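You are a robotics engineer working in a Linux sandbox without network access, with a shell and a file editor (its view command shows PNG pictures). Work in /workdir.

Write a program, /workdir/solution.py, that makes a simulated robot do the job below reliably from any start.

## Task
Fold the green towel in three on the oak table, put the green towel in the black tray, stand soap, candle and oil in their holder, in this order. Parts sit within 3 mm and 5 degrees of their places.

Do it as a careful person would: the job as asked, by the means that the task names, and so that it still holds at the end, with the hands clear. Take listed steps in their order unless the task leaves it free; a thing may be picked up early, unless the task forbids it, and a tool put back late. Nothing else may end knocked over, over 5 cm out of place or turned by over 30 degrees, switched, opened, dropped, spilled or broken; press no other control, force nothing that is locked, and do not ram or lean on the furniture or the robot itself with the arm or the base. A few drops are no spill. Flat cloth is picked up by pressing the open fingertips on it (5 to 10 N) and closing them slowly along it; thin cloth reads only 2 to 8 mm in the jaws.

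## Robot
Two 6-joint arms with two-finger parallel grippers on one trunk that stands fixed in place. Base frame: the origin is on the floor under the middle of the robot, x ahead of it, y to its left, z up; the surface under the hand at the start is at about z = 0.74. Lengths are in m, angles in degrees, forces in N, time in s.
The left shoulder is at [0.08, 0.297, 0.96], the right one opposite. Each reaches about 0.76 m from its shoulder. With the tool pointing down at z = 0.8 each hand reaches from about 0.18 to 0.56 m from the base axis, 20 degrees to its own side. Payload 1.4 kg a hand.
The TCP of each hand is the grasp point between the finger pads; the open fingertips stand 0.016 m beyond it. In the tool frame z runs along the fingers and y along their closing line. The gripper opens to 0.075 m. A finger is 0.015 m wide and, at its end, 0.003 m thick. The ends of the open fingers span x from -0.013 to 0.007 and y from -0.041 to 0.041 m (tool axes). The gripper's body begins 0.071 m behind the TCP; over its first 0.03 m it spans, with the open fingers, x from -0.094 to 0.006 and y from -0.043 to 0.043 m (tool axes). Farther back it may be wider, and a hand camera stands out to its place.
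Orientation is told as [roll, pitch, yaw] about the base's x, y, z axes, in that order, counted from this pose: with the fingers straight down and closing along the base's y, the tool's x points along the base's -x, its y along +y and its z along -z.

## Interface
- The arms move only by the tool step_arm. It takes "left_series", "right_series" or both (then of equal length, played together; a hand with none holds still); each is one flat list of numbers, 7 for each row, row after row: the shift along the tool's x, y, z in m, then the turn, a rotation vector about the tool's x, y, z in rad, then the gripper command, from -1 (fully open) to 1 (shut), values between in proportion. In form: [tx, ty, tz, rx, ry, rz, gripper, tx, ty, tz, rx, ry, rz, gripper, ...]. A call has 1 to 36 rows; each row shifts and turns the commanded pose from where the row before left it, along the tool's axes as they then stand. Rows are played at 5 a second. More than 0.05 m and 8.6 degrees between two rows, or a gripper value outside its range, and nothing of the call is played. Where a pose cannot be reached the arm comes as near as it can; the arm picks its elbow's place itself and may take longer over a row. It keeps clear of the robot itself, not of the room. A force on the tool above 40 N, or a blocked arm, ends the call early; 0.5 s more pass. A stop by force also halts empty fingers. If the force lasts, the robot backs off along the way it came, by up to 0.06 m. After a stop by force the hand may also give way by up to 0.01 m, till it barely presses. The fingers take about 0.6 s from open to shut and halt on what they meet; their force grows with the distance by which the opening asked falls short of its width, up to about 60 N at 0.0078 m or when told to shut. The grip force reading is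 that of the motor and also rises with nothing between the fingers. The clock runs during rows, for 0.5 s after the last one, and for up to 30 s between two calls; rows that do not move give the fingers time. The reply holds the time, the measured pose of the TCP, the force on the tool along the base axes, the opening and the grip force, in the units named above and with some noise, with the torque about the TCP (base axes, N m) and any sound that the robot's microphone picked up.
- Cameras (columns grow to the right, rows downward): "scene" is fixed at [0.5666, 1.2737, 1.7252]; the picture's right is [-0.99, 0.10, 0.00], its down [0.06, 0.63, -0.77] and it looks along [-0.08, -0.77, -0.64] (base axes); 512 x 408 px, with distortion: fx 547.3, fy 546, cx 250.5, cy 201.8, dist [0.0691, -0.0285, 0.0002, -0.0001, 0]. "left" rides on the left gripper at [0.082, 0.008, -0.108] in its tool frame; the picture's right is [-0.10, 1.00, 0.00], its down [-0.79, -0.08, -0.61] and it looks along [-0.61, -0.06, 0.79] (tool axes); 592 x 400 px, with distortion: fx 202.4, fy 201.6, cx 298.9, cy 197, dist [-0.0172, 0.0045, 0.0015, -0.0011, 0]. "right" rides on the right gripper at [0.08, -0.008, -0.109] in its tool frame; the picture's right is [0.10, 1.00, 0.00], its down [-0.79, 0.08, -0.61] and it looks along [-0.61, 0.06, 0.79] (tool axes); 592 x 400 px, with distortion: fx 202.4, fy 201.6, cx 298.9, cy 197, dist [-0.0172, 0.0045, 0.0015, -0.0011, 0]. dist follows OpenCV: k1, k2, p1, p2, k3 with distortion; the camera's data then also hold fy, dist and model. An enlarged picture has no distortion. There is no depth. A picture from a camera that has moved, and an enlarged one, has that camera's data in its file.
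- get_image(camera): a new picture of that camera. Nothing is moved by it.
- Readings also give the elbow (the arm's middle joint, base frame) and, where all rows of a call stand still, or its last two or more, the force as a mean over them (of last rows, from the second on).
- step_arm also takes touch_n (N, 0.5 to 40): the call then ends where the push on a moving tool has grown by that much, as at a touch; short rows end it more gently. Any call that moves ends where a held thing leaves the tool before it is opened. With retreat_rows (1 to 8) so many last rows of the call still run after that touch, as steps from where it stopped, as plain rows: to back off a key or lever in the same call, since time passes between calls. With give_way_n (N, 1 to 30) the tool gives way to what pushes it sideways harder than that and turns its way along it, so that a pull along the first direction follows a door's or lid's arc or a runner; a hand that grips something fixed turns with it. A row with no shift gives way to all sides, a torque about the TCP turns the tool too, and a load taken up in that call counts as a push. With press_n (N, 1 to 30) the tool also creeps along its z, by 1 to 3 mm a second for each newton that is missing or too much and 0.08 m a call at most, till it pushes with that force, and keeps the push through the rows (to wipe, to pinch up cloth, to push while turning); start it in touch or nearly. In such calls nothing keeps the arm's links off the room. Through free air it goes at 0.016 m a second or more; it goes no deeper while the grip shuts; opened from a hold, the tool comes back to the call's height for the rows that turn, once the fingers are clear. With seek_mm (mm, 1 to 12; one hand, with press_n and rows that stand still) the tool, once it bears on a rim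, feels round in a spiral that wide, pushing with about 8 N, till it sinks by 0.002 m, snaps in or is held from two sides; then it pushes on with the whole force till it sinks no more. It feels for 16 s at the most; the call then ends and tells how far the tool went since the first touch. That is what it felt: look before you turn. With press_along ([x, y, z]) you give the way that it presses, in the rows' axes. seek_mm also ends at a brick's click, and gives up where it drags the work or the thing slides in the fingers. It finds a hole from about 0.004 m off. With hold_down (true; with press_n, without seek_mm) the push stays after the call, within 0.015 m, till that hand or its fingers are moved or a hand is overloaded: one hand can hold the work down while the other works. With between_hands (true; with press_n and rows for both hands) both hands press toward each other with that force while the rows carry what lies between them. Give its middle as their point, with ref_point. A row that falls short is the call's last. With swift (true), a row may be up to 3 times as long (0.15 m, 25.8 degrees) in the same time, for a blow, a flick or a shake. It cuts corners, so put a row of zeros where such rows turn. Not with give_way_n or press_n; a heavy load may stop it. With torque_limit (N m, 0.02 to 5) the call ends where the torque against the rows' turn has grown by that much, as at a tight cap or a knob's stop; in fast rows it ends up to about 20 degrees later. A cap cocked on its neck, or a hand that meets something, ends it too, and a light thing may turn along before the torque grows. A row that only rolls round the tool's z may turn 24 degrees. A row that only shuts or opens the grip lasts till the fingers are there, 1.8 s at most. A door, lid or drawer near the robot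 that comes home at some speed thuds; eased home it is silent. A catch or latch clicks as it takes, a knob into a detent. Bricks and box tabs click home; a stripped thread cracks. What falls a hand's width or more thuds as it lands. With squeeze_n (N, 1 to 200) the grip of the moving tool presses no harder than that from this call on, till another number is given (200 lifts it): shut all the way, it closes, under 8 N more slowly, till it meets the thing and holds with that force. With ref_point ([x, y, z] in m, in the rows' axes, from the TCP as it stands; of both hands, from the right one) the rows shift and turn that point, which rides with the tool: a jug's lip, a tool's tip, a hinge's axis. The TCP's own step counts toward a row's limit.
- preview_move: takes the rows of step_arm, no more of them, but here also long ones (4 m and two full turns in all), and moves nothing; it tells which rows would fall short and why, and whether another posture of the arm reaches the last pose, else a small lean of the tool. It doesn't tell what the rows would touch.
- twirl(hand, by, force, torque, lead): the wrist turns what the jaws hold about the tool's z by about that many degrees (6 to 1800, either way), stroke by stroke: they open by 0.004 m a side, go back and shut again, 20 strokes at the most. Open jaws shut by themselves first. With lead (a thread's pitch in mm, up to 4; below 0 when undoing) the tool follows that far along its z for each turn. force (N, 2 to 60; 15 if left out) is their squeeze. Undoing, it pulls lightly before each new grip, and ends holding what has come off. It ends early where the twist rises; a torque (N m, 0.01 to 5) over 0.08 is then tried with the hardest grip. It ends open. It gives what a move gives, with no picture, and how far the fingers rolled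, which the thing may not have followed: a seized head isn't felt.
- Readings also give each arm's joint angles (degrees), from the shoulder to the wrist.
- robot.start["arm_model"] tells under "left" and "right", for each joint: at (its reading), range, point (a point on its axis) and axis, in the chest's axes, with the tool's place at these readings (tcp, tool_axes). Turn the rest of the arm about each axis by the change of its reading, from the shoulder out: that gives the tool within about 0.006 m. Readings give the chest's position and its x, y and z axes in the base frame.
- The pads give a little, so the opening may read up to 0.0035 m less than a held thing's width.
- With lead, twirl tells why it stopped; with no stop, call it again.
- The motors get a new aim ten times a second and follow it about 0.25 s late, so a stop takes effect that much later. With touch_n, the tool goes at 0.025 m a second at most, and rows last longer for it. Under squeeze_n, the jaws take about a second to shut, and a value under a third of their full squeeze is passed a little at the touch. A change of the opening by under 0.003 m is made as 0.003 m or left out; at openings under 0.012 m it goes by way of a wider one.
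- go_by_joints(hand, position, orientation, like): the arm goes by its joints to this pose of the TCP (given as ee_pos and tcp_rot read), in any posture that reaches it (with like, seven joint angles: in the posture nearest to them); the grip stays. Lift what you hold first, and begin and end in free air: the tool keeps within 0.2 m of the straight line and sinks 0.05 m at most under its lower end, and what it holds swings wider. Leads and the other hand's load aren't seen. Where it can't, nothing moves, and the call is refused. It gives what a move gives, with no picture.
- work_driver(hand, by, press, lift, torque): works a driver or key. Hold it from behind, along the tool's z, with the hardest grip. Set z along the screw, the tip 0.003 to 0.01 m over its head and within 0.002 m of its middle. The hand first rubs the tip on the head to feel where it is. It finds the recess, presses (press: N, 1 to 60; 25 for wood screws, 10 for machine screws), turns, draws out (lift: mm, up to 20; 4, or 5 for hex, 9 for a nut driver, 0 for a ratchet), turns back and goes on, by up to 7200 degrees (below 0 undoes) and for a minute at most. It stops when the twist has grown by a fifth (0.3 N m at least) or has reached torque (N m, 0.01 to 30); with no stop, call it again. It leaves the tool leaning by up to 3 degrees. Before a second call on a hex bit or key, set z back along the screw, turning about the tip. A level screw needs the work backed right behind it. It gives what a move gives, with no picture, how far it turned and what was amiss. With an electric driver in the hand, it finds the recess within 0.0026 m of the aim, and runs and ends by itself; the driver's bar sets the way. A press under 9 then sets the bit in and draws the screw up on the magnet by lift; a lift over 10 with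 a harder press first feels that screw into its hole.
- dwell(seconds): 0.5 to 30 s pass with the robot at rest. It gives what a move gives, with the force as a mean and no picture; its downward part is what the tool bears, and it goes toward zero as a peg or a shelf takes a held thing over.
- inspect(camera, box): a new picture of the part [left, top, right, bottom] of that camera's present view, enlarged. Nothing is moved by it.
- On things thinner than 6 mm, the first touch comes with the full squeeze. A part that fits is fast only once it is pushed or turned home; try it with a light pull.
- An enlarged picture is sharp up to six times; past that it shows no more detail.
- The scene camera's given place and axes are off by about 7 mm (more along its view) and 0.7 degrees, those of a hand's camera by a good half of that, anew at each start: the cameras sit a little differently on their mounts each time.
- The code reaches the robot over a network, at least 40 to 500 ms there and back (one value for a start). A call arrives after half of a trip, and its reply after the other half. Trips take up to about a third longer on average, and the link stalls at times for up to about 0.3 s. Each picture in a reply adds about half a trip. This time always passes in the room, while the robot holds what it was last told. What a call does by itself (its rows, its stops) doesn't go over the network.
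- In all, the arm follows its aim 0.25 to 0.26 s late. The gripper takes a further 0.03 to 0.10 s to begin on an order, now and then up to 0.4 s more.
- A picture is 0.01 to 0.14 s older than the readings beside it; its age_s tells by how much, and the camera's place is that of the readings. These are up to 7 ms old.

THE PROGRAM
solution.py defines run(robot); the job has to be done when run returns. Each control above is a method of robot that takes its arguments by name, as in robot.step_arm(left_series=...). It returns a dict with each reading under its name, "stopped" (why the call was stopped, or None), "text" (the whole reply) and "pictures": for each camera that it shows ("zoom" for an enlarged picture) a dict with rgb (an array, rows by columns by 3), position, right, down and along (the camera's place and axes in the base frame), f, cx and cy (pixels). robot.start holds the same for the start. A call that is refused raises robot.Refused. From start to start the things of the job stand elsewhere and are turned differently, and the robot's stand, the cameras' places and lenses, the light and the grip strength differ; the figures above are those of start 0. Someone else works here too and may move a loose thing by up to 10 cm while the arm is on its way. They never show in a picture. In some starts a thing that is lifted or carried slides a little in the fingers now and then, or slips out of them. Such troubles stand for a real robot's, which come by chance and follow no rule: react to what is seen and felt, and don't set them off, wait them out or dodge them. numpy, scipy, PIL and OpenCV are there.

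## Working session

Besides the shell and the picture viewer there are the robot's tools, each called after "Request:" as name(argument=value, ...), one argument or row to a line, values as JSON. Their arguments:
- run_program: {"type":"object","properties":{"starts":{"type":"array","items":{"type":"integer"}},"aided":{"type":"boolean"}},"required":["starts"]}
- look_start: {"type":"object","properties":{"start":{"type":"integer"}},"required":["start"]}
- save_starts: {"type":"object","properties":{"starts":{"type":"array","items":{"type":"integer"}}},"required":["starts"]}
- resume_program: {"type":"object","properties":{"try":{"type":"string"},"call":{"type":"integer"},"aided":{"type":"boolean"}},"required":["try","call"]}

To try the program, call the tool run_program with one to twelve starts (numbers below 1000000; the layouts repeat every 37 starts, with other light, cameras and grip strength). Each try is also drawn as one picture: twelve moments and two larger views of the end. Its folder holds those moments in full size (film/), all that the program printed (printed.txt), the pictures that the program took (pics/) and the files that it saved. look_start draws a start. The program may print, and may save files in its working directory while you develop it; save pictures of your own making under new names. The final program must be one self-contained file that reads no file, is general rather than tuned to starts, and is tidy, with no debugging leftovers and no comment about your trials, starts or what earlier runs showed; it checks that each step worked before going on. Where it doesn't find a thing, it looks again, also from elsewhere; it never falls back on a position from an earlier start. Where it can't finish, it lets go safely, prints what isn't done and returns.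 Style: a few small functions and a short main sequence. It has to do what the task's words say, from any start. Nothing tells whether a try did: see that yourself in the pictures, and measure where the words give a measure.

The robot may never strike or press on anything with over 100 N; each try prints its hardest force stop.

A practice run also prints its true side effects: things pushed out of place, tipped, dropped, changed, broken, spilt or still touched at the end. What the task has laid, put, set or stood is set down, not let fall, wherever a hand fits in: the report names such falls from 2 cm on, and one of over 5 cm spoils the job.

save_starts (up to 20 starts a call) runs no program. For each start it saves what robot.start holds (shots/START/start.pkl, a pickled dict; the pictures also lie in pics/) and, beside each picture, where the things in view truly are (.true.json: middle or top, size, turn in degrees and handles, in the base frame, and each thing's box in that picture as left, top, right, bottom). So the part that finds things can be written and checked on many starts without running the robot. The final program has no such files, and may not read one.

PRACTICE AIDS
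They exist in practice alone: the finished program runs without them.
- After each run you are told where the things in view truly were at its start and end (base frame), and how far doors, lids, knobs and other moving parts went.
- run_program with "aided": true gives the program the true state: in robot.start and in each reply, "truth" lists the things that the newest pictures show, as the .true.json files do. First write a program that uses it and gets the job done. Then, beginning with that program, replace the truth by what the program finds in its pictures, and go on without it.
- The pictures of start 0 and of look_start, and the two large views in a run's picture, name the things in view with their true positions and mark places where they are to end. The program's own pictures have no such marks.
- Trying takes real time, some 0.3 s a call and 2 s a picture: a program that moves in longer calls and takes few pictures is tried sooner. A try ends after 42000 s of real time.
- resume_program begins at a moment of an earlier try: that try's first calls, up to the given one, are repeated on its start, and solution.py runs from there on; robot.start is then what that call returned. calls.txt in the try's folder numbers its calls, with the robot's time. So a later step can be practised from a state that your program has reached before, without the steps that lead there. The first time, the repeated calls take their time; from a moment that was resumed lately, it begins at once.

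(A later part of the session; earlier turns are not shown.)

```bash
cd /workdir && cat dev/p2_things.py dev/p3_calib.py
```

```text
# ---------------------------------------------------------------- rigid things

HOLDER_SIZE, PLATE = (0.128, 0.109), 0.015
ITEMS = ("soap", "candle", "oil")
SEATS = {"soap": (0.0, 0.0354), "candle": (-0.0282, -0.0208), "oil": (0.033, -0.0206)}
RIMS = [along_loop(rectangle((0.0655, 0.0235), PLATE + 0.011, SEATS["soap"]), 0.005)[0],
        ring(0.0257, PLATE + 0.011, SEATS["candle"]), ring(0.019, PLATE + 0.014, SEATS["oil"])]


class Thing:
    """A rigid thing: the corners of its convex shape, and the pose of the middle of its foot."""

    def __init__(self, name, shape, size):
        self.name, self.shape, self.size = name, np.vstack(shape), size
        self.T = None

    @property
    def middle(self):
        return apply(self.T, self.size[2] / 2 * UP)

    @property
    def points(self):
        return apply(self.T, self.shape)

    @cached_property
    def own_skin(self):
        loop = self.shape[cv2.convexHull(self.shape[:, :2].astype(np.float32), returnPoints=False)[:, 0]] * [1, 1, 0]
        points = along_loop(loop, 0.008)[0]
        walls = [points + z * UP for z in np.arange(self.size[2], 0, -0.015)]
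        return np.vstack(walls if self.name == "tray" else walls + [points / 2 + self.size[2] * UP])

    @property
    def skin(self):
        """Points all over its surface."""
        return apply(self.T, self.own_skin)

    def outline(self, view, T=None):
        """The corners of the shape that form its outline in a view."""
        pixels = view.pixels(apply(self.T if T is None else T, self.shape)).astype(np.float32)
        return self.shape[cv2.convexHull(pixels, returnPoints=False)[:, 0]]

    def blot(self, view, T=None):
        """Centre and area of its outline in a view."""
        return hull_middle(view.pixels(apply(self.T if T is None else T, self.shape)))


def rounded(size, radius, z):
    corners = ring(radius, z, count=20) @ turn(np.pi / 20 * UP).T
    return corners + np.sign(corners) * [size[0] / 2 - radius, size[1] / 2 - radius, 0]


def box(size, edge):
    inner = np.array(size[:2]) - 2 * edge
    return [rectangle(inner, 0), rectangle(inner, size[2])] + [
        rectangle(inner + grown, z) for z in (edge, size[2] - edge) for grown in ((2 * edge, 0), (0, 2 * edge))]


def new_things():
    return {thing.name: thing for thing in (
        Thing("table", [rectangle(TABLE_SIZE)], TABLE_SIZE + (0.0,)),
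        Thing("tray", [rounded(TRAY_SIZE, 0.012, z) for z in (0.002, 0.018)], TRAY_SIZE + (0.022,)),
        Thing("holder", [rectangle(HOLDER_SIZE, PLATE)], HOLDER_SIZE + (0.03,)),
        Thing("soap", box((0.0595, 0.0178, 0.06), 0.002), (0.06, 0.018, 0.06)),
        Thing("candle", [ring(0.0227, 0.001), ring(0.0227, 0.053), ring(0.021, 0.055)], (0.046, 0.046, 0.055)),
        Thing("oil", [ring(0.0165, 0), ring(0.0165, 0.058), ring(0.011, 0.084)], (0.033, 0.033, 0.084)))}


def edge_matches(thing, view, reach):
    """Points on the part of a thing's outline that shows, and the picture's edge near each: pixel, normal, strength."""
    points, ways = along_loop(thing.outline(view), max(thing.size) / 25)
    pixels = view.pixels(apply(thing.T, points))
    ahead = view.pixels(apply(thing.T, points + 1e-3 * ways)) - pixels
    normals = np.column_stack([ahead[:, 1], -ahead[:, 0]]) / (np.linalg.norm(ahead, axis=1, keepdims=True) + 1e-9)
    span = np.clip(reach * view.scale(thing.middle), 2, 60)
    offsets = np.arange(-span - 1, span + 1.01, 0.5)
    lines = pixels[:, None] + offsets[:, None] * normals[:, None]
    values = np.where(view.shows(lines, 1), sample(view.contrast(thing.name), lines), np.nan)
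    drop = np.nan_to_num(values[:, :-4] - values[:, 4:])
    best = np.argmax(drop * (1 - 0.5 * (offsets[2:-2] / span) ** 2), axis=1)
    peak = np.maximum(drop, 0) ** 2 * (np.abs(np.arange(drop.shape[1]) - best[:, None]) <= 3)
    found = pixels + normals * ((peak @ offsets[2:-2]) / (peak.sum(1) + 1e-12))[:, None]
    strength, shown = np.clip(drop[np.arange(len(best)), best] / 0.06, 0, 1), np.isfinite(values).all(1)
    return points[shown], found[shown], normals[shown], strength[shown]


def refine(thing, view, reaches, leeway=(0.05, 0.05, 0, 0, 0, 0.5), frame=None):
    """Fit a thing's pose to a view's edges, within a leeway in some frame; returns how much of its outline matches."""
    frame = pose(thing.middle) if frame is None else frame
    scale, start, x = view.scale(thing.middle), inverse(frame) @ thing.T, np.zeros(6)
    for reach in reaches:
        points, found, normals, strength = edge_matches(thing, view, reach)

        def gaps(x):
            pixels = view.pixels(apply(frame @ motion(x * leeway) @ start, points))
            return ((pixels - found) * normals).sum(1) / max(reach * scale / 4, 0.5)

        x = optimize.least_squares(lambda x: np.r_[gaps(x) * strength, x], x, loss="cauchy", max_nfev=12).x
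        thing.T = frame @ motion(x * leeway) @ start
    return float(((np.abs(gaps(x)) < 2) * strength).sum() / max(len(points), 15))


def best_rectangle(view, thing, filling, yaws, step, allowed=None):
    """Score and pose of the rectangle with the clearest edges, among those that a mask fills well."""
    image, best = view.contrast(thing.name), (-np.inf, None)
    a, b = (round(side / 2 / step) for side in thing.size[:2])
    for yaw in yaws:
        grid = plan_grid(upright([0.5, -0.1, TABLE + thing.shape[:, 2].max()], yaw), 0.8 + a * step, step)
        pixels = view.pixels(grid)
        values = np.where(view.shows(pixels), sample(image, pixels), np.nan)
        score = cv2.blur(sample(filling, pixels), (2 * a + 1, 2 * b + 1))
        for axis, half, length in ((1, a, (1, 2 * b + 1)), (0, b, (2 * a + 1, 1))):
            rise = np.nan_to_num(np.roll(values, -1, axis) - np.roll(values, 1, axis))
            rise = cv2.blur(np.clip(rise / 0.12, -1, 1), length)
            score += (np.roll(rise, half, axis) - np.roll(rise, -half, axis)) / 4
        if allowed is not None:
            score[~allowed(grid)] = -np.inf
        cell = np.unravel_index(np.argmax(score), score.shape)
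        best = max(best, (score[cell], upright(at(grid[cell], TABLE), yaw)), key=lambda entry: entry[0])
    return best


def brass_share(view, T):
    """How well the parts of the holder that differ from its stone agree with its rims in this pose."""
    walls = np.zeros(view.size[::-1], np.uint8)
    for rim, share in product(RIMS, np.linspace(0, 1, 8)):
        loop = view.pixels(apply(T, rim - share * (rim[0, 2] - PLATE) * UP))
        cv2.polylines(walls, [loop.round().astype(np.int32)], True, 1, max(1, round(0.002 * view.scale(T[:3, 3]))))
    plate = view.cover(apply(T, rectangle(np.array(HOLDER_SIZE) - 0.01, PLATE))) & ~view.hidden
    if not walls[plate].any():
        return 0.0
    colour = view.hsv[1][plate]
    return float(np.nan_to_num(np.corrcoef(walls[plate], np.abs(colour - np.median(colour)))[0, 1]))


def overlap(a, b):
    return (a & b).sum() / max((a | b).sum(), 1)


def spot_item(item, view, table):
    """Set an item's pose from the best patch of its colour on the table; returns whether there is one."""
    mask = view.mask(item.name) & ~view.hidden
    for pixels in blobs(mask, 4):
        middle = view.on_plane(pixels.mean(0), TABLE + item.size[2] / 2)
        area = len(pixels) / view.scale(middle) ** 2
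        if outside(table.T, TABLE_SIZE, middle) < 0 and (0.00003 if item.name == "oil" else 0.0005) < area < 0.008:
            item.T = max((upright(at(middle, TABLE), yaw) for yaw in rad(range(0, 180 if item.name == "soap" else 1, 10))),
                         key=lambda T: overlap(view.cover(apply(T, item.shape)), mask))
            return True
    return False


def resting_poses(item):
    """The poses in which an item may stand or lie about where it is."""
    middle, (_, thickness, height) = item.middle, item.size
    standing = [upright(at(middle, TABLE), yaw) for yaw in rad(range(0, 180 if item.name == "soap" else 1, 30))]
    on_side = pose([0, height / 2, thickness / 2], turn([np.pi / 2, 0, 0]))
    return standing + [upright(at(middle, TABLE), yaw) @ on_side for yaw in rad(range(0, 360, 30))]


def spot_flat(thing, view, table):
    """Set the pose of the tray or the holder from its rectangle on the table; returns whether it shows."""
    colour, step = {"tray": ("black", 0.01), "holder": ("stone", 0.005)}[thing.name]
    score, T = best_rectangle(view, thing, view.mask(colour) * 0.6, rad(np.arange(-90, 90, 6)), step,
                              lambda grid: outside(table.T, TABLE_SIZE, grid) < -0.04)
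    if score > 0.55:
        thing.T = T
    return score > 0.55


def sharpen(thing, view):
    """Fit a thing that is roughly known to a close view; returns the share of its outline that matches."""
    if thing.name == "tray":
        return refine(thing, view, (0.04, 0.02, 0.012))
    if thing.name in ITEMS:
        return refine(thing, view, (0.03, 0.015, 0.007, 0.003))
    start, tries = thing.T, []
    for quarter in range(4):
        thing.T = start @ upright(0, quarter * np.pi / 2)
        tries.append((refine(thing, view, (0.015, 0.007, 0.004)), thing.T))
    share, thing.T = max(tries, key=lambda entry: 0.3 * entry[0] + brass_share(view, entry[1]))
    return share


# ---------------------------------------------------------------- calibration

FINGERTIPS = np.array([[0.004, -0.0397, TIP], [0.004, 0.0397, TIP]])


def colour_blot(thing, view):
    """Middle of the patch of a thing's colour near where it is expected, if that shows whole; else None."""
    expected, area = thing.blot(view)
    spoilt = ndimage.binary_dilation(view.hidden, border_value=1)
    for pixels in blobs(view.mask(thing.name), max(0.5 * area, 25)):
        middle, size = hull_middle(pixels)
        if norm(middle - expected) < 0.05 * view.scale(thing.middle) + 0.12 * view.f[0] and 0.6 < size / area < 1.4:
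            return None if spoilt[tuple(pixels.astype(int).T[::-1])].any() else middle
    return None


def adjust(views, things, errors_in, trust=1.0):
    """Fit the calibration of the views' cameras and the things' places so that errors_in(view) gets small."""
    sources = list(dict.fromkeys(view.source for view in views))
    places = [thing.T for thing in things]
    leeway = np.concatenate([source.leeway for source in sources] + [[0.03, 0.03, 0.2]] * len(things))

    def errors(x, chosen=views):
        values = x * leeway
        for source in sources:
            source.errors, values = np.split(values, [len(source.leeway)])
        for thing, T, (dx, dy, yaw) in zip(things, places, values.reshape(-1, 3)):
            thing.T = T @ upright([dx, dy, 0], yaw)
        for view in chosen:
            view.T = view.source.camera_pose(view)
        return np.concatenate([errors_in(view) for view in chosen])

    x = np.concatenate([source.errors / source.leeway for source in sources] + [np.zeros(3 * len(things))])
    for softness in (8, 3, 1, 1):
        now = errors(x)
        slopes = np.column_stack([(errors(x + 0.01 * step) - now) / 0.01 for step in np.eye(len(x))])
        change = np.zeros(len(x))
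        for _ in range(6):
            weighed = trust * slopes.T / (1 + ((now + slopes @ change) / softness) ** 2)
            change = np.linalg.solve(weighed @ slopes + np.eye(len(x)), -weighed @ now - x)
        x += change
    return errors(x)


def fingertip_pixels(views):
    """Where the two open fingertips show in a hand's camera: the ends of what stays dark in all its views."""
    found = []
    for expected in views[0].pixels(apply(views[0].hand, FINGERTIPS)):
        window = expected + np.stack(np.meshgrid(*[np.arange(-16, 16.1, 0.25)] * 2), -1)
        light = np.percentile([sample(view.rgb[..., 0], window) for view in views], 80, axis=0)
        finger = blobs(light <= np.percentile(light, [5, 70]).mean(), 1)[0]
        found.append(expected - 16 + finger[finger[:, 1] < finger[:, 1].min() + 6].mean(0) / 4)
    return np.array(found)


def calibrate(views, things):
    """Calibrate arms and cameras from views of resting things: by patches of colour first, then by edges."""
    marks = [things[name] for name in ("soap", "candle")]
    blots = {view: [(thing, colour_blot(thing, view)) for thing in marks] for view in views}
    tours = {view.source: [v for v in views if v.source is view.source] for view in views if isinstance(view.source, Arm)}
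    tips = {tour[0]: fingertip_pixels(tour) for tour in tours.values()}

    def tip_errors(view):
        return (view.pixels(apply(view.source.hand_pose(view), FINGERTIPS)) - tips[view]).ravel() if view in tips else []

    def blot_errors(view):
        return np.r_[tip_errors(view), np.ravel([(thing.blot(view)[0] - middle) / (0.003 * view.f[0])
                                                 for thing, middle in blots[view] if middle is not None])]

    def edge_errors(view):
        return np.concatenate([np.tile(tip_errors(view), 10)] + [
            ((view.pixels(apply(thing.T, points)) - found) * normals).sum(1)[strength > 0.9]
            / (0.002 * view.f[0] + 0.1 * reach * view.scale(thing.middle))
            for thing, points, found, normals, strength in matches[view]])

    adjust(views, marks, blot_errors)
    marks += [things[name] for name in ("tray", "holder")]
    for reach in (0.03, 0.012, 0.005):
        matches = {view: [(thing, *edge_matches(thing, view, reach)) for thing in marks] for view in views}
        errors = adjust(views, marks, edge_errors, trust=0.1)
    return float(np.median(np.abs(errors)))


def in_clear_view(arm, T, points):
    """Which points the hand's camera would see beyond the fingers in a tool pose."""
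    local = apply(inverse(T @ arm.mount), points)
    x, y = (local[:, :2] / np.maximum(local[:, 2:], 1e-3)).T
    return (np.abs(x) < 1.25) & (y > -0.85) & (y < -0.2 + 0.45 * np.maximum(np.abs(x) - 0.3, 0))


def looking_at(point, place, yaw):
    """The tool pose at a place from which the hand's camera has a point in its clear view."""
    axes = tool(yaw)
    for _ in range(3):
        now, wanted = axes @ unit([-0.2, 0, 1]), unit(point - place - axes @ CAMERA_PLACE)
        axes = turn(np.cross(now, wanted)) @ axes
    return pose(place, axes)


def roomy(arm, T, table):
    """Whether a hand that looks about in this pose keeps well away from all things, the robot and the wall."""
    hand = arm.balls(T)[10:]
    return (arm.reaches(T) and (hand[:, 2] - hand[:, 3]).min() > 0.87 and arm.side * T[1, 3] > -0.15
            and apply(inverse(table.T), hand[:, :3])[:, 0].max() < 0.26)


def tour_poses(arm, things, count=10):
    """Widely differing poses over the table from which the hand's camera sees many of the marks."""
    random, choices = np.random.default_rng(0), []
    marks = np.array([things[name].middle for name in ("soap", "candle", "holder", "tray")])
    for _ in range(2500):
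        place = random.uniform([0.22, -0.15, 0.91], [0.62, 0.5, 1.12]) * [1, arm.side, 1]
        T = looking_at(random.dirichlet([0.7] * 4) @ marks, place, arm.bearing(place) + random.uniform(-1.9, 1.9))
        seen = in_clear_view(arm, T, marks)
        if T[2, 2] < -0.4 and seen[:2].any() and roomy(arm, T, things["table"]):
            choices.append((min(seen.sum(), 3), joints_for(arm.shoulder, T)[0]))
    if len(choices) < count:
        raise Failed(f"the {arm.name} hand's camera cannot see enough of the things")
    choices = [q for _, q in sorted(choices, key=lambda entry: -entry[0])[:max(100, len(choices) // 2)]]
    scaled = np.array(choices) * [1.5, 1, 1, 1, 1.5, 0.7]
    chosen, order = [0], [joints_for(arm.shoulder, arm.T)[0]]
    while len(chosen) < count:
        chosen.append(int(np.linalg.norm(scaled[:, None] - scaled[chosen], axis=-1).min(1).argmax()))
    while chosen:
        order.append(choices[chosen.pop(int(np.argmin([np.abs(choices[i] - order[-1]).max() for i in chosen])))])
    return [pose_for(arm.shoulder, q) for q in order[1:]]
```

```bash
cd /workdir && cat dev/p4_cell.py dev/p5_towel.py dev/p6_lane.py
```

```text
# ---------------------------------------------------------------- the work place

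CLEAR = TABLE + 0.13


class Cell:
    """The robot and what it knows of the things on the table."""

    def __init__(self, robot):
        self.robot = robot
        self.left, self.right = self.arms = Arm(robot, "left"), Arm(robot, "right")
        self.left.other, self.right.other = self.right, self.left
        self.scene = SceneCamera(robot)
        self.things, self.lane, self.heap, self.seated = new_things(), None, np.zeros((0, 3)), {}
        self.table, self.tray, self.holder = (self.things[name] for name in ("table", "tray", "holder"))

    def obstacles(self, *left_out):
        return np.vstack([thing.skin for thing in self.things.values() if thing not in left_out + (self.table,)])


def way_to(arm, T):
    """Poses that lead up from the table, across above all things, and down to a pose."""
    start = arm.raised(arm.T, CLEAR)
    return [start] + [arm.eased(arm.raised(station, CLEAR)) for station in arm.arc(arm.raised(T, CLEAR), start)] + [T]


def travel(goals, rest=0):
    move({arm: way_to(arm, T) for arm, T in goals.items()}, step=0.045, rest=rest)


def park(*arms):
    goals = {arm: arm.parked() for arm in arms if norm(arm.T[:3, 3] - arm.parked()[:3, 3]) > 0.03}
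    if goals:
        travel(goals)


def look_down(arm, point, height=0.32):
    """Take a hand over a point of the table, or as near to that as it can, and look at the point."""
    toward = arm.bearing(point)
    for back, aside, lower in sorted(product(np.arange(-0.1, 0.4, 0.03), np.arange(0, 0.2, 0.03), (0, 0.04, 0.08, 0.12)), key=norm):
        place = at(point, TABLE + height - lower) - back * heading(toward) + [0, aside * arm.side, 0]
        T = looking_at(at(point, TABLE), place, toward)
        if arm.allows(T):
            travel({arm: T}, rest=1)
            return arm.look()
    raise Failed(f"the {arm.name} hand cannot look at the towel")


def surroundings(thing, border):
    return (thing.points[:, None] + ring(border, 0, count=8)).reshape(-1, 3)


def spot(cell, thing, view):
    return (spot_item if thing.name in ITEMS else spot_flat)(thing, view, cell.table)


def scene_views(cell, view):
    """The scene camera's view and enlarged parts of it that cover the table, each with the whole view."""
    yield view, view
    for y, x in product((0.4, 0.05, -0.35), (-0.17, 0.17)):
        yield cell.scene.zoom(view, apply(cell.table.T, rectangle((0.42, 0.46), 0.03, (x, y)))), view


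def hand_views(cell):
    """Views of the table from the hands' cameras, one arm at a time; the other has to be parked."""
    for arm in cell.arms:
        for y, x in product((0.3, 0.0, -0.3), (-0.15, 0.15)):
            target = apply(cell.table.T, [x, y * arm.side, 0])
            place = np.clip(at(target, 1.0) * [1, arm.side, 1], [0.3, -0.1, 0], [0.45, 0.5, 2]) * [1, arm.side, 1]
            T = looking_at(target, place, arm.bearing(place))
            if roomy(arm, T, cell.table):
                travel({arm: T}, rest=1)
                yield (arm.look(),) * 2
        park(arm)


def find(cell, thing, views):
    """Look for a thing in one view after another; returns a close view of it."""
    for part, whole in views:
        if spot(cell, thing, part):
            close = whole.source.zoom(whole, surroundings(thing, 0.04))
            if sharpen(thing, close) > 0.5:
                return close
    raise Failed(f"the {thing.name} is not to be seen")


def survey(cell, names=("tray", "holder") + ITEMS):
    """Find the table and the named things, with the arms out of the way; returns the views that show them."""
    park(*cell.arms)
    views = [cell.scene.look()]
    cell.table.T = best_rectangle(views[0], cell.table, views[0].mask("wood") * 0.5, rad(np.arange(-60, 61, 2)), 0.012)[1]
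    refine(cell.table, views[0], (0.03, 0.015, 0.008))
    for name in names:
        views.append(find(cell, cell.things[name], chain(scene_views(cell, views[0]), hand_views(cell))))
        if views[-1].source is not cell.scene:
            park(*cell.arms)
    return views


def get_bearings(cell):
    """Find all things, and calibrate the arms and cameras on them while none of them moves."""
    marks = [cell.things[name] for name in ("tray", "holder", "soap", "candle")]
    for _ in range(3):
        views = survey(cell)
        for arm in cell.arms:
            for T in tour_poses(arm, cell.things):
                travel({arm: T}, rest=1)
                views.append(arm.look())
            park(arm)
        misfit = calibrate(views, cell.things)
        before = [mark.middle for mark in marks]
        survey(cell)
        log("misfit", misfit, [round(1000 * norm(mark.middle - place)) for mark, place in zip(marks, before)])
        if misfit < 0.7 and all(norm(mark.middle - place) < 0.012 for mark, place in zip(marks, before)):
            return
        for camera in (*cell.arms, cell.scene):
            camera.errors = 0 * camera.errors
    raise Failed("the cameras could not be calibrated")


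# ---------------------------------------------------------------- seeing cloth

LENGTH, WIDTH = 0.48, 0.29
GRAIN = 0.002
Tip = namedtuple("Tip", "point inward bluntness")


def disc(radius):
    line = np.arange(-int(radius), int(radius) + 1)
    return (np.hypot(*np.meshgrid(line, line)) <= radius).astype(np.uint8)


def hidden_by_arms(cell, view):
    image = view.hidden.astype(np.uint8)
    for arm in cell.arms:
        balls = arm.balls(arm.T)[:10 if arm is view.source else None]
        for ball in balls[apply(inverse(view.T), balls[:, :3])[:, 2] > 0.1]:
            middle = np.clip(view.pixels(ball[:3]), -1e4, 1e4).astype(int).tolist()
            cv2.circle(image, middle, int(ball[3] * view.scale(ball[:3])), 1, -1)
    return image


class Plan:
    """The towel seen from above: the part of the table that is covered by it in every view that shows that part."""

    def __init__(self, cell, views, middle, half=0.4):
        self.views, self.T = views, pose(at(middle, TABLE + 0.004))
        self.grid = plan_grid(self.T, half, GRAIN)
        green, cream, bare = np.zeros((3, *self.grid.shape[:2]), bool)
        for view in views:
            pixels = view.pixels(self.grid)
            shown = view.shows(pixels, 1) & (sample(hidden_by_arms(cell, view), pixels) < 0.5)
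            is_green, is_cream = (sample(view.mask(colour), pixels) > 0.5 for colour in ("towel", "hem"))
            green, cream = green | shown & is_green, cream | shown & is_cream
            bare |= shown & ~is_green & ~is_cream
        self.unseen = ~(green | cream | bare)
        green &= outside(cell.table.T, TABLE_SIZE, self.grid) < 0.005
        cream &= (outside(cell.holder.T, HOLDER_SIZE, self.grid) > 0.005) & (cv2.dilate(green.astype(np.uint8), disc(11)) > 0)
        cloth = cv2.morphologyEx(((green | cream) & ~bare).astype(np.uint8), cv2.MORPH_CLOSE, disc(2))
        loops = cv2.findContours(cv2.morphologyEx(cloth, cv2.MORPH_OPEN, disc(1)), cv2.RETR_EXTERNAL, cv2.CHAIN_APPROX_NONE)[0]
        self.loop = max(loops, key=cv2.contourArea)[:, 0] if loops else np.zeros((1, 2), np.int32)
        self.mask = cv2.fillPoly(0 * cloth, [self.loop], 1) > 0
        self.area = self.mask.sum() * GRAIN ** 2
        self.outline = self.grid[tuple(self.loop.T[::-1])]

    def cell_of(self, point):
        return (np.asarray(point) - self.grid[0, 0])[..., :2] / GRAIN

    @cached_property
    def tips(self):
        """The points of the outline that stick out, the sharpest first."""
        kernel, places = disc(0.03 / GRAIN), tuple(self.loop.T[::-1])
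        offsets = np.meshgrid(*[np.arange(len(kernel)) - len(kernel) // 2] * 2)
        share, dx, dy = (cv2.filter2D((self.mask | self.unseen).astype(np.float32), -1, kernel * weight / kernel.sum())[places]
                         for weight in (1, *offsets))
        tips = []
        for i in np.argsort(share):
            if share[i] < 0.4 and all(norm(self.outline[i] - tip.point) > 0.04 for tip in tips):
                tips.append(Tip(self.outline[i], unit([dx[i], dy[i], 0]), float(share[i])))
        return tips

    def corner_near(self, point, inward, within):
        """The tip that best fits a place and a direction into the cloth; None if there is none."""
        tips = [tip for tip in self.tips if norm((tip.point - point)[:2]) < within and tip.inward @ unit(inward) > 0.4]
        return min(tips, key=lambda tip: norm((tip.point - point)[:2]) / within + 4 * tip.bluntness, default=None)

    @cached_property
    def box(self):
        """Pose and size of the smallest rectangle round the towel, its long side along x."""
        middle, size, angle = cv2.minAreaRect(self.outline[:, :2].astype(np.float32))
        return upright(at(middle, TABLE), rad(angle + 90 * (size[0] < size[1]))), np.array([max(size), min(size)])


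def towel_plan(cell, middle=None, half=0.3):
    """Look at the towel from two sides; without a place to look at, search the table for it first."""
    park(*(arm for arm in cell.arms if not holds_cloth(arm)))
    scene = cell.scene.look()
    if middle is None:
        plan = Plan(cell, [scene], cell.table.T[:3, 3], 0.7)
        if plan.area < 0.005:
            raise Failed("the towel is not to be seen")
        middle = plan.box[0][:3, 3]
    close = cell.scene.zoom(scene, at(middle, TABLE) + ring(half, 0))
    return Plan(cell, [close, look_down(cell.right if middle[1] < 0.2 else cell.left, middle)], middle, half)


# ---------------------------------------------------------------- handling cloth

def yaw_of(T):
    """How far a tool is turned about its own axis, counted as if it pointed straight down."""
    axis = np.cross(T[:3, 2], -UP)
    return azimuth(-turn(unit(axis) * np.arccos(np.clip(-T[2, 2], -1, 1))) @ T[:3, 0])


def tipped_apart(poses):
    """The poses of both hands, tipped away from each other about their fingertips till the arms are clear."""
    for angle in rad(range(0, 45, 2)):
        tipped = {arm: pose(apply(T, TIP * UP), turn([-arm.side * angle, 0, 0]) @ T[:3, :3]) @ pose(-TIP * UP)
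                  for arm, T in poses.items()}
        tipped = {arm: T if arm.slack(T) > 3 else poses[arm] for arm, T in tipped.items()}
        if gap_between(tipped) > ELBOW_ROOM:
            return tipped
    return poses


def stations_along(arm, route, yaw):
    """Poses that lead the fingertips through some points while the hand turns to a yaw and leans as it must."""
    route = [arm.tip] + list(route)
    points = np.vstack([np.linspace(a, b, 7)[1:] for a, b in zip(route, route[1:])])
    start = wrap(yaw_of(arm.T) - arm.bearing(arm.tip))
    end = start if yaw is None else wrap(yaw - arm.bearing(points[-1]))
    twists = np.clip(np.interp(np.arange(len(points)), [-1, min(11, len(points) - 1)], [start, end]), -1.85, 1.85)
    poses = [arm.leaning(point, arm.bearing(point) + twist) for point, twist in zip(points, twists)]
    if any(T is None for T in poses):
        raise Failed(f"the {arm.name} hand cannot reach along its way")
    return poses


def carry(routes, yaws=None, step=0.035, rest=0):
    """Lead the fingertips of one hand, or of both in step, through lists of points."""
    paths = {arm: stations_along(arm, route, (yaws or {}).get(arm)) for arm, route in routes.items()}
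    if len(paths) == 2:
        pairs = [tipped_apart(dict(zip(paths, poses))) for poses in zip(*paths.values())]
        paths = {arm: [pair[arm] for pair in pairs] for arm in paths}
    move(paths, step=step, rest=rest)


def pinch_pose(cell, arm, point, yaw, leeway, lean=0):
    """A pose with both fingertips level on a point, turned and leaning about as asked; None if there is none."""
    obstacles, choices = cell.obstacles(), []
    for twist, flip, tilt in product(range(-leeway, leeway + 1, 15), (0, np.pi), range(-32, 37, 4)):
        T = pose(point, tool(yaw + flip + rad(twist), rad(tilt))) @ pose([0.003 - np.clip(tilt, -8, 8) / 1200, 0, -TIP])
        choices.append((abs(tilt - lean) + abs(twist) / 2 + 2 * abs(joints_for(arm.shoulder, T)[0][5]), T))
    return next((T for _, T in sorted(choices, key=lambda entry: entry[0]) if arm.allows(T)
                 and arm.allows(shifted(T, 0.04 * UP), 4) and clearance(T, 0.056, obstacles) > 0.008), None)


def holds_cloth(arm):
    return arm.opening == 0 and arm.width > 0.001


def pinch(arm, T, opening, force=7):
    """Press the open fingertips on the cloth and close them slowly along it; returns whether cloth comes up."""
    arm.opening = opening
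    move({arm: [shifted(T, 0.025 * UP), shifted(T, 0.007 * UP)]}, step=0.015, rest=1)
    press(arm, force, [opening] * 5 + list(np.linspace(opening, 0, 10)[1:]) + [0, 0])
    play({arm: [(shifted(arm.read, rise * UP), 0) for rise in (0, 0.008, 0.016, 0.02, 0.02)]})
    return holds_cloth(arm)


def let_go(*arms):
    set_jaws(arms, 0.04)
    move({arm: [shifted(arm.T, 0.02 * UP), arm.raised(arm.T, CLEAR)] for arm in arms})


def pinch_tip(cell, arm, tip, leeway, lean=0):
    """Look closely at a tip of the towel and pinch it, with the fingers on either side of its middle line."""
    def aim(inset):
        T = pinch_pose(cell, arm, tip.point + inset * tip.inward, azimuth(tip.inward), leeway, lean)
        if T is None:
            raise Failed("a corner of the towel is out of reach")
        return T

    for attempt, (inset, opening) in enumerate(((0.032, 0.046), (0.037, 0.051), (0.043, 0.056))):
        arm.opening, above = opening, arm.raised(aim(inset), TABLE + 0.05)
        move({arm: [above] if attempt else way_to(arm, above)}, rest=1)
        plan = Plan(cell, [arm.look()], tip.point, 0.1); show_plan(cell, plan, 'close', [tip.point]) #D
        tip = plan.corner_near(tip.point, tip.inward, 0.04)
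        if tip is None:
            raise Failed("a corner of the towel is not where it was")
        T = aim(inset); ok = pinch(arm, T, opening); log('PINCH', arm.name[0], attempt, round(1000 * arm.width, 1), 'tilt', round(np.degrees(np.arccos(-T[2, 2]))), 'twist', round(np.degrees(wrap(yaw_of(T) - azimuth(tip.inward), np.pi)))) #D
        if ok:
            return
        set_jaws([arm], opening)
    raise Failed("the towel cannot be pinched")


# ---------------------------------------------------------------- opening the towel

HANG = np.array([0.43, 0.0, 1.48])
LOW_END = 0.93


def level_pose(arm, point, toward):
    """The pose with the TCP at a point and the fingers toward an azimuth, as nearly level as the arm allows."""
    poses = (pose(point, tool(toward, tilt)) for tilt in rad(range(90, 40, -2)))
    return next((T for T in poses if arm.slack(T) > 8), None)


def hanging_cloth(cell, views, top):
    """The points of the space under a hand that lie by green in at least two views, and far from it in none."""
    line = np.arange(-0.14, 0.141, 0.004)
    space = np.stack(np.meshgrid(top[0] + line, top[1] + line, np.arange(LOW_END - 0.08, top[2] - 0.1, 0.004), indexing="ij"), -1)
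    votes = np.zeros(space.shape[:3])
    for view in views:
        pixels = view.pixels(space.reshape(len(line), -1, 3))
        shown = hidden_by_arms(cell, view) == 0
        green = cv2.morphologyEx((view.mask("towel") & shown).astype(np.uint8), cv2.MORPH_OPEN, disc(1))
        near = cv2.dilate(green, disc(0.008 * view.scale(at(top, LOW_END)) + 0.5)) > 0
        votes += sample(np.where(near, 1, -10 * shown), pixels).reshape(votes.shape)
    labels, count = ndimage.label(votes > 1.5, np.ones((3, 3, 3)))
    if not count:
        raise Failed("no towel hangs from the hand")
    return space[labels == np.argmax(np.bincount(labels.ravel())[1:]) + 1]


def lowest_tip(cell, arm, top):
    """Look at the hanging towel from several sides; returns its lowest tip and the points that it fills."""
    views = []
    for toward in rad([-30, -55, -80]) * arm.side:
        move({arm: arm.arc(level_pose(arm, at(top, LOW_END + 0.03) - 0.18 * heading(toward), toward))}, rest=1)
        views.append(arm.look())
    points = hanging_cloth(cell, views + [cell.scene.look()], top)
    lowest = points[np.argmin(points[:, 2])]
    tip = at(points[(points[:, 2] < lowest[2] + 0.01) & (np.linalg.norm(points - lowest, axis=1) < 0.04)].mean(0), lowest[2])
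    return tip, points


def take_lowest(cell, holder):
    """Take the lowest tip of the towel that hangs from one hand with the other; returns the span between them."""
    arm = holder.other
    arm.opening = WIDEST
    tip, points = lowest_tip(cell, arm, holder.tip)
    if tip[2] > LOW_END + 0.04:
        carry({holder: [holder.tip + (LOW_END - tip[2]) * UP]}, rest=3)
        tip, points = lowest_tip(cell, arm, holder.tip)
    near = points[np.linalg.norm(points - tip, axis=1) < 0.06]
    grip = at(near[near[:, 2] < tip[2] + 0.02].mean(0), tip[2] + 0.022)
    sheet, bulk = unit(at(near.mean(0) - tip, 0)), points[points[:, 2] < tip[2] + 0.13].mean(0) - tip
    toward = max(arm.bearing(tip) + rad(np.arange(-45, 21, 5)) * arm.side, key=lambda toward: (
        heading(toward) @ bulk + 0.04 * abs(heading(toward) @ sheet) + 0.1 * level_pose(arm, grip, toward)[2, 2]))
    move({arm: arm.arc(level_pose(arm, grip - 0.11 * heading(toward) - 0.01 * UP, toward))})
    move({arm: [level_pose(arm, grip - back * heading(toward), toward) for back in (0.06, 0.03, 0)]}, step=0.02)
    settle(arm, level_pose(arm, grip, toward), 0.003)
    handshot(arm, 'jaws')
    set_jaws([arm], 0, 6)
    return norm(arm.T[:3, 3] - holder.tip)


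def hand_over(cell, holder, span):
    """Raise the lower hand level with the upper one, which then lets go, and take its place."""
    arm = holder.other
    ways = [0.43 * span * np.array([0, arm.side * np.sin(angle), -np.cos(angle)]) for angle in rad([30, 65, 100])]
    middles = np.linspace((arm.tip + holder.tip) / 2, HANG - 0.06 * UP, 4)[1:]
    carry({arm: middles + ways, holder: middles - ways}, {a: a.bearing(HANG) - a.side * rad(100) for a in cell.arms})
    set_jaws([holder], WIDEST)
    carry({holder: [holder.tip - 0.1 * heading(holder.bearing(holder.tip)) + [0, 0.08 * holder.side, 0]]})
    park(holder)
    carry({arm: [HANG]}, {arm: arm.bearing(HANG)}, rest=5)


# ---------------------------------------------------------------- where to fold

PANEL = 0.153


def patch(lane, near, far, right=-WIDTH / 2, left=WIDTH / 2):
    """Pose and size of a rectangle in a lane."""
    return lane @ pose([(near + far) / 2, (left + right) / 2, 0]), (far - near, left - right)


def in_the_way(lane, points):
    return outside(*patch(lane, -0.15, 0.32, -0.5, WIDTH / 2 + 0.11), points) < 0


def lane_cost(cell, lane):
    """How poorly a lane suits: for want of room or reach, or for the items that stand in it."""
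    place, size = patch(lane, -0.04, 0.22)
    corners = apply(place, rectangle(size))
    rim = -outside(cell.table.T, TABLE_SIZE, corners).max()
    if rim < 0.02 or corners[:, 0].min() < 0.275:
        return np.inf
    room = [outside(place, size, thing.skin).min() for thing in (cell.tray, cell.holder)]
    reach = max(norm((apply(lane, [0.2, arm.side * 0.125, 0]) - arm.shoulder)[:2]) for arm in cell.arms)
    items, yaw = sum(in_the_way(lane, cell.things[name].middle) for name in ITEMS), azimuth(lane[:3, 0])
    wants = np.maximum(0, [0.06 - rim, 0.3 - corners[:, 0].min(), 0.05 - room[0], 0.07 - room[1], reach - 0.52]) / 0.02
    return (wants ** 2) @ [1.5, 0.7, 2, 1.5, 0.2] + 0.5 * items + 4 * abs(yaw) + 12 * yaw ** 2


def choose_lane(cell):
    """Where to fold: the middle of the near side of the folded towel, with x pointing away from the robot."""
    lanes = [upright([x, y, 0], rad(yaw)) for x, y, yaw in product(
        np.arange(0.28, 0.5, 0.01), np.arange(-0.36, 0.25, 0.01), range(-40, 41, 5))]
    return min(lanes, key=lambda lane: lane_cost(cell, lane))
```

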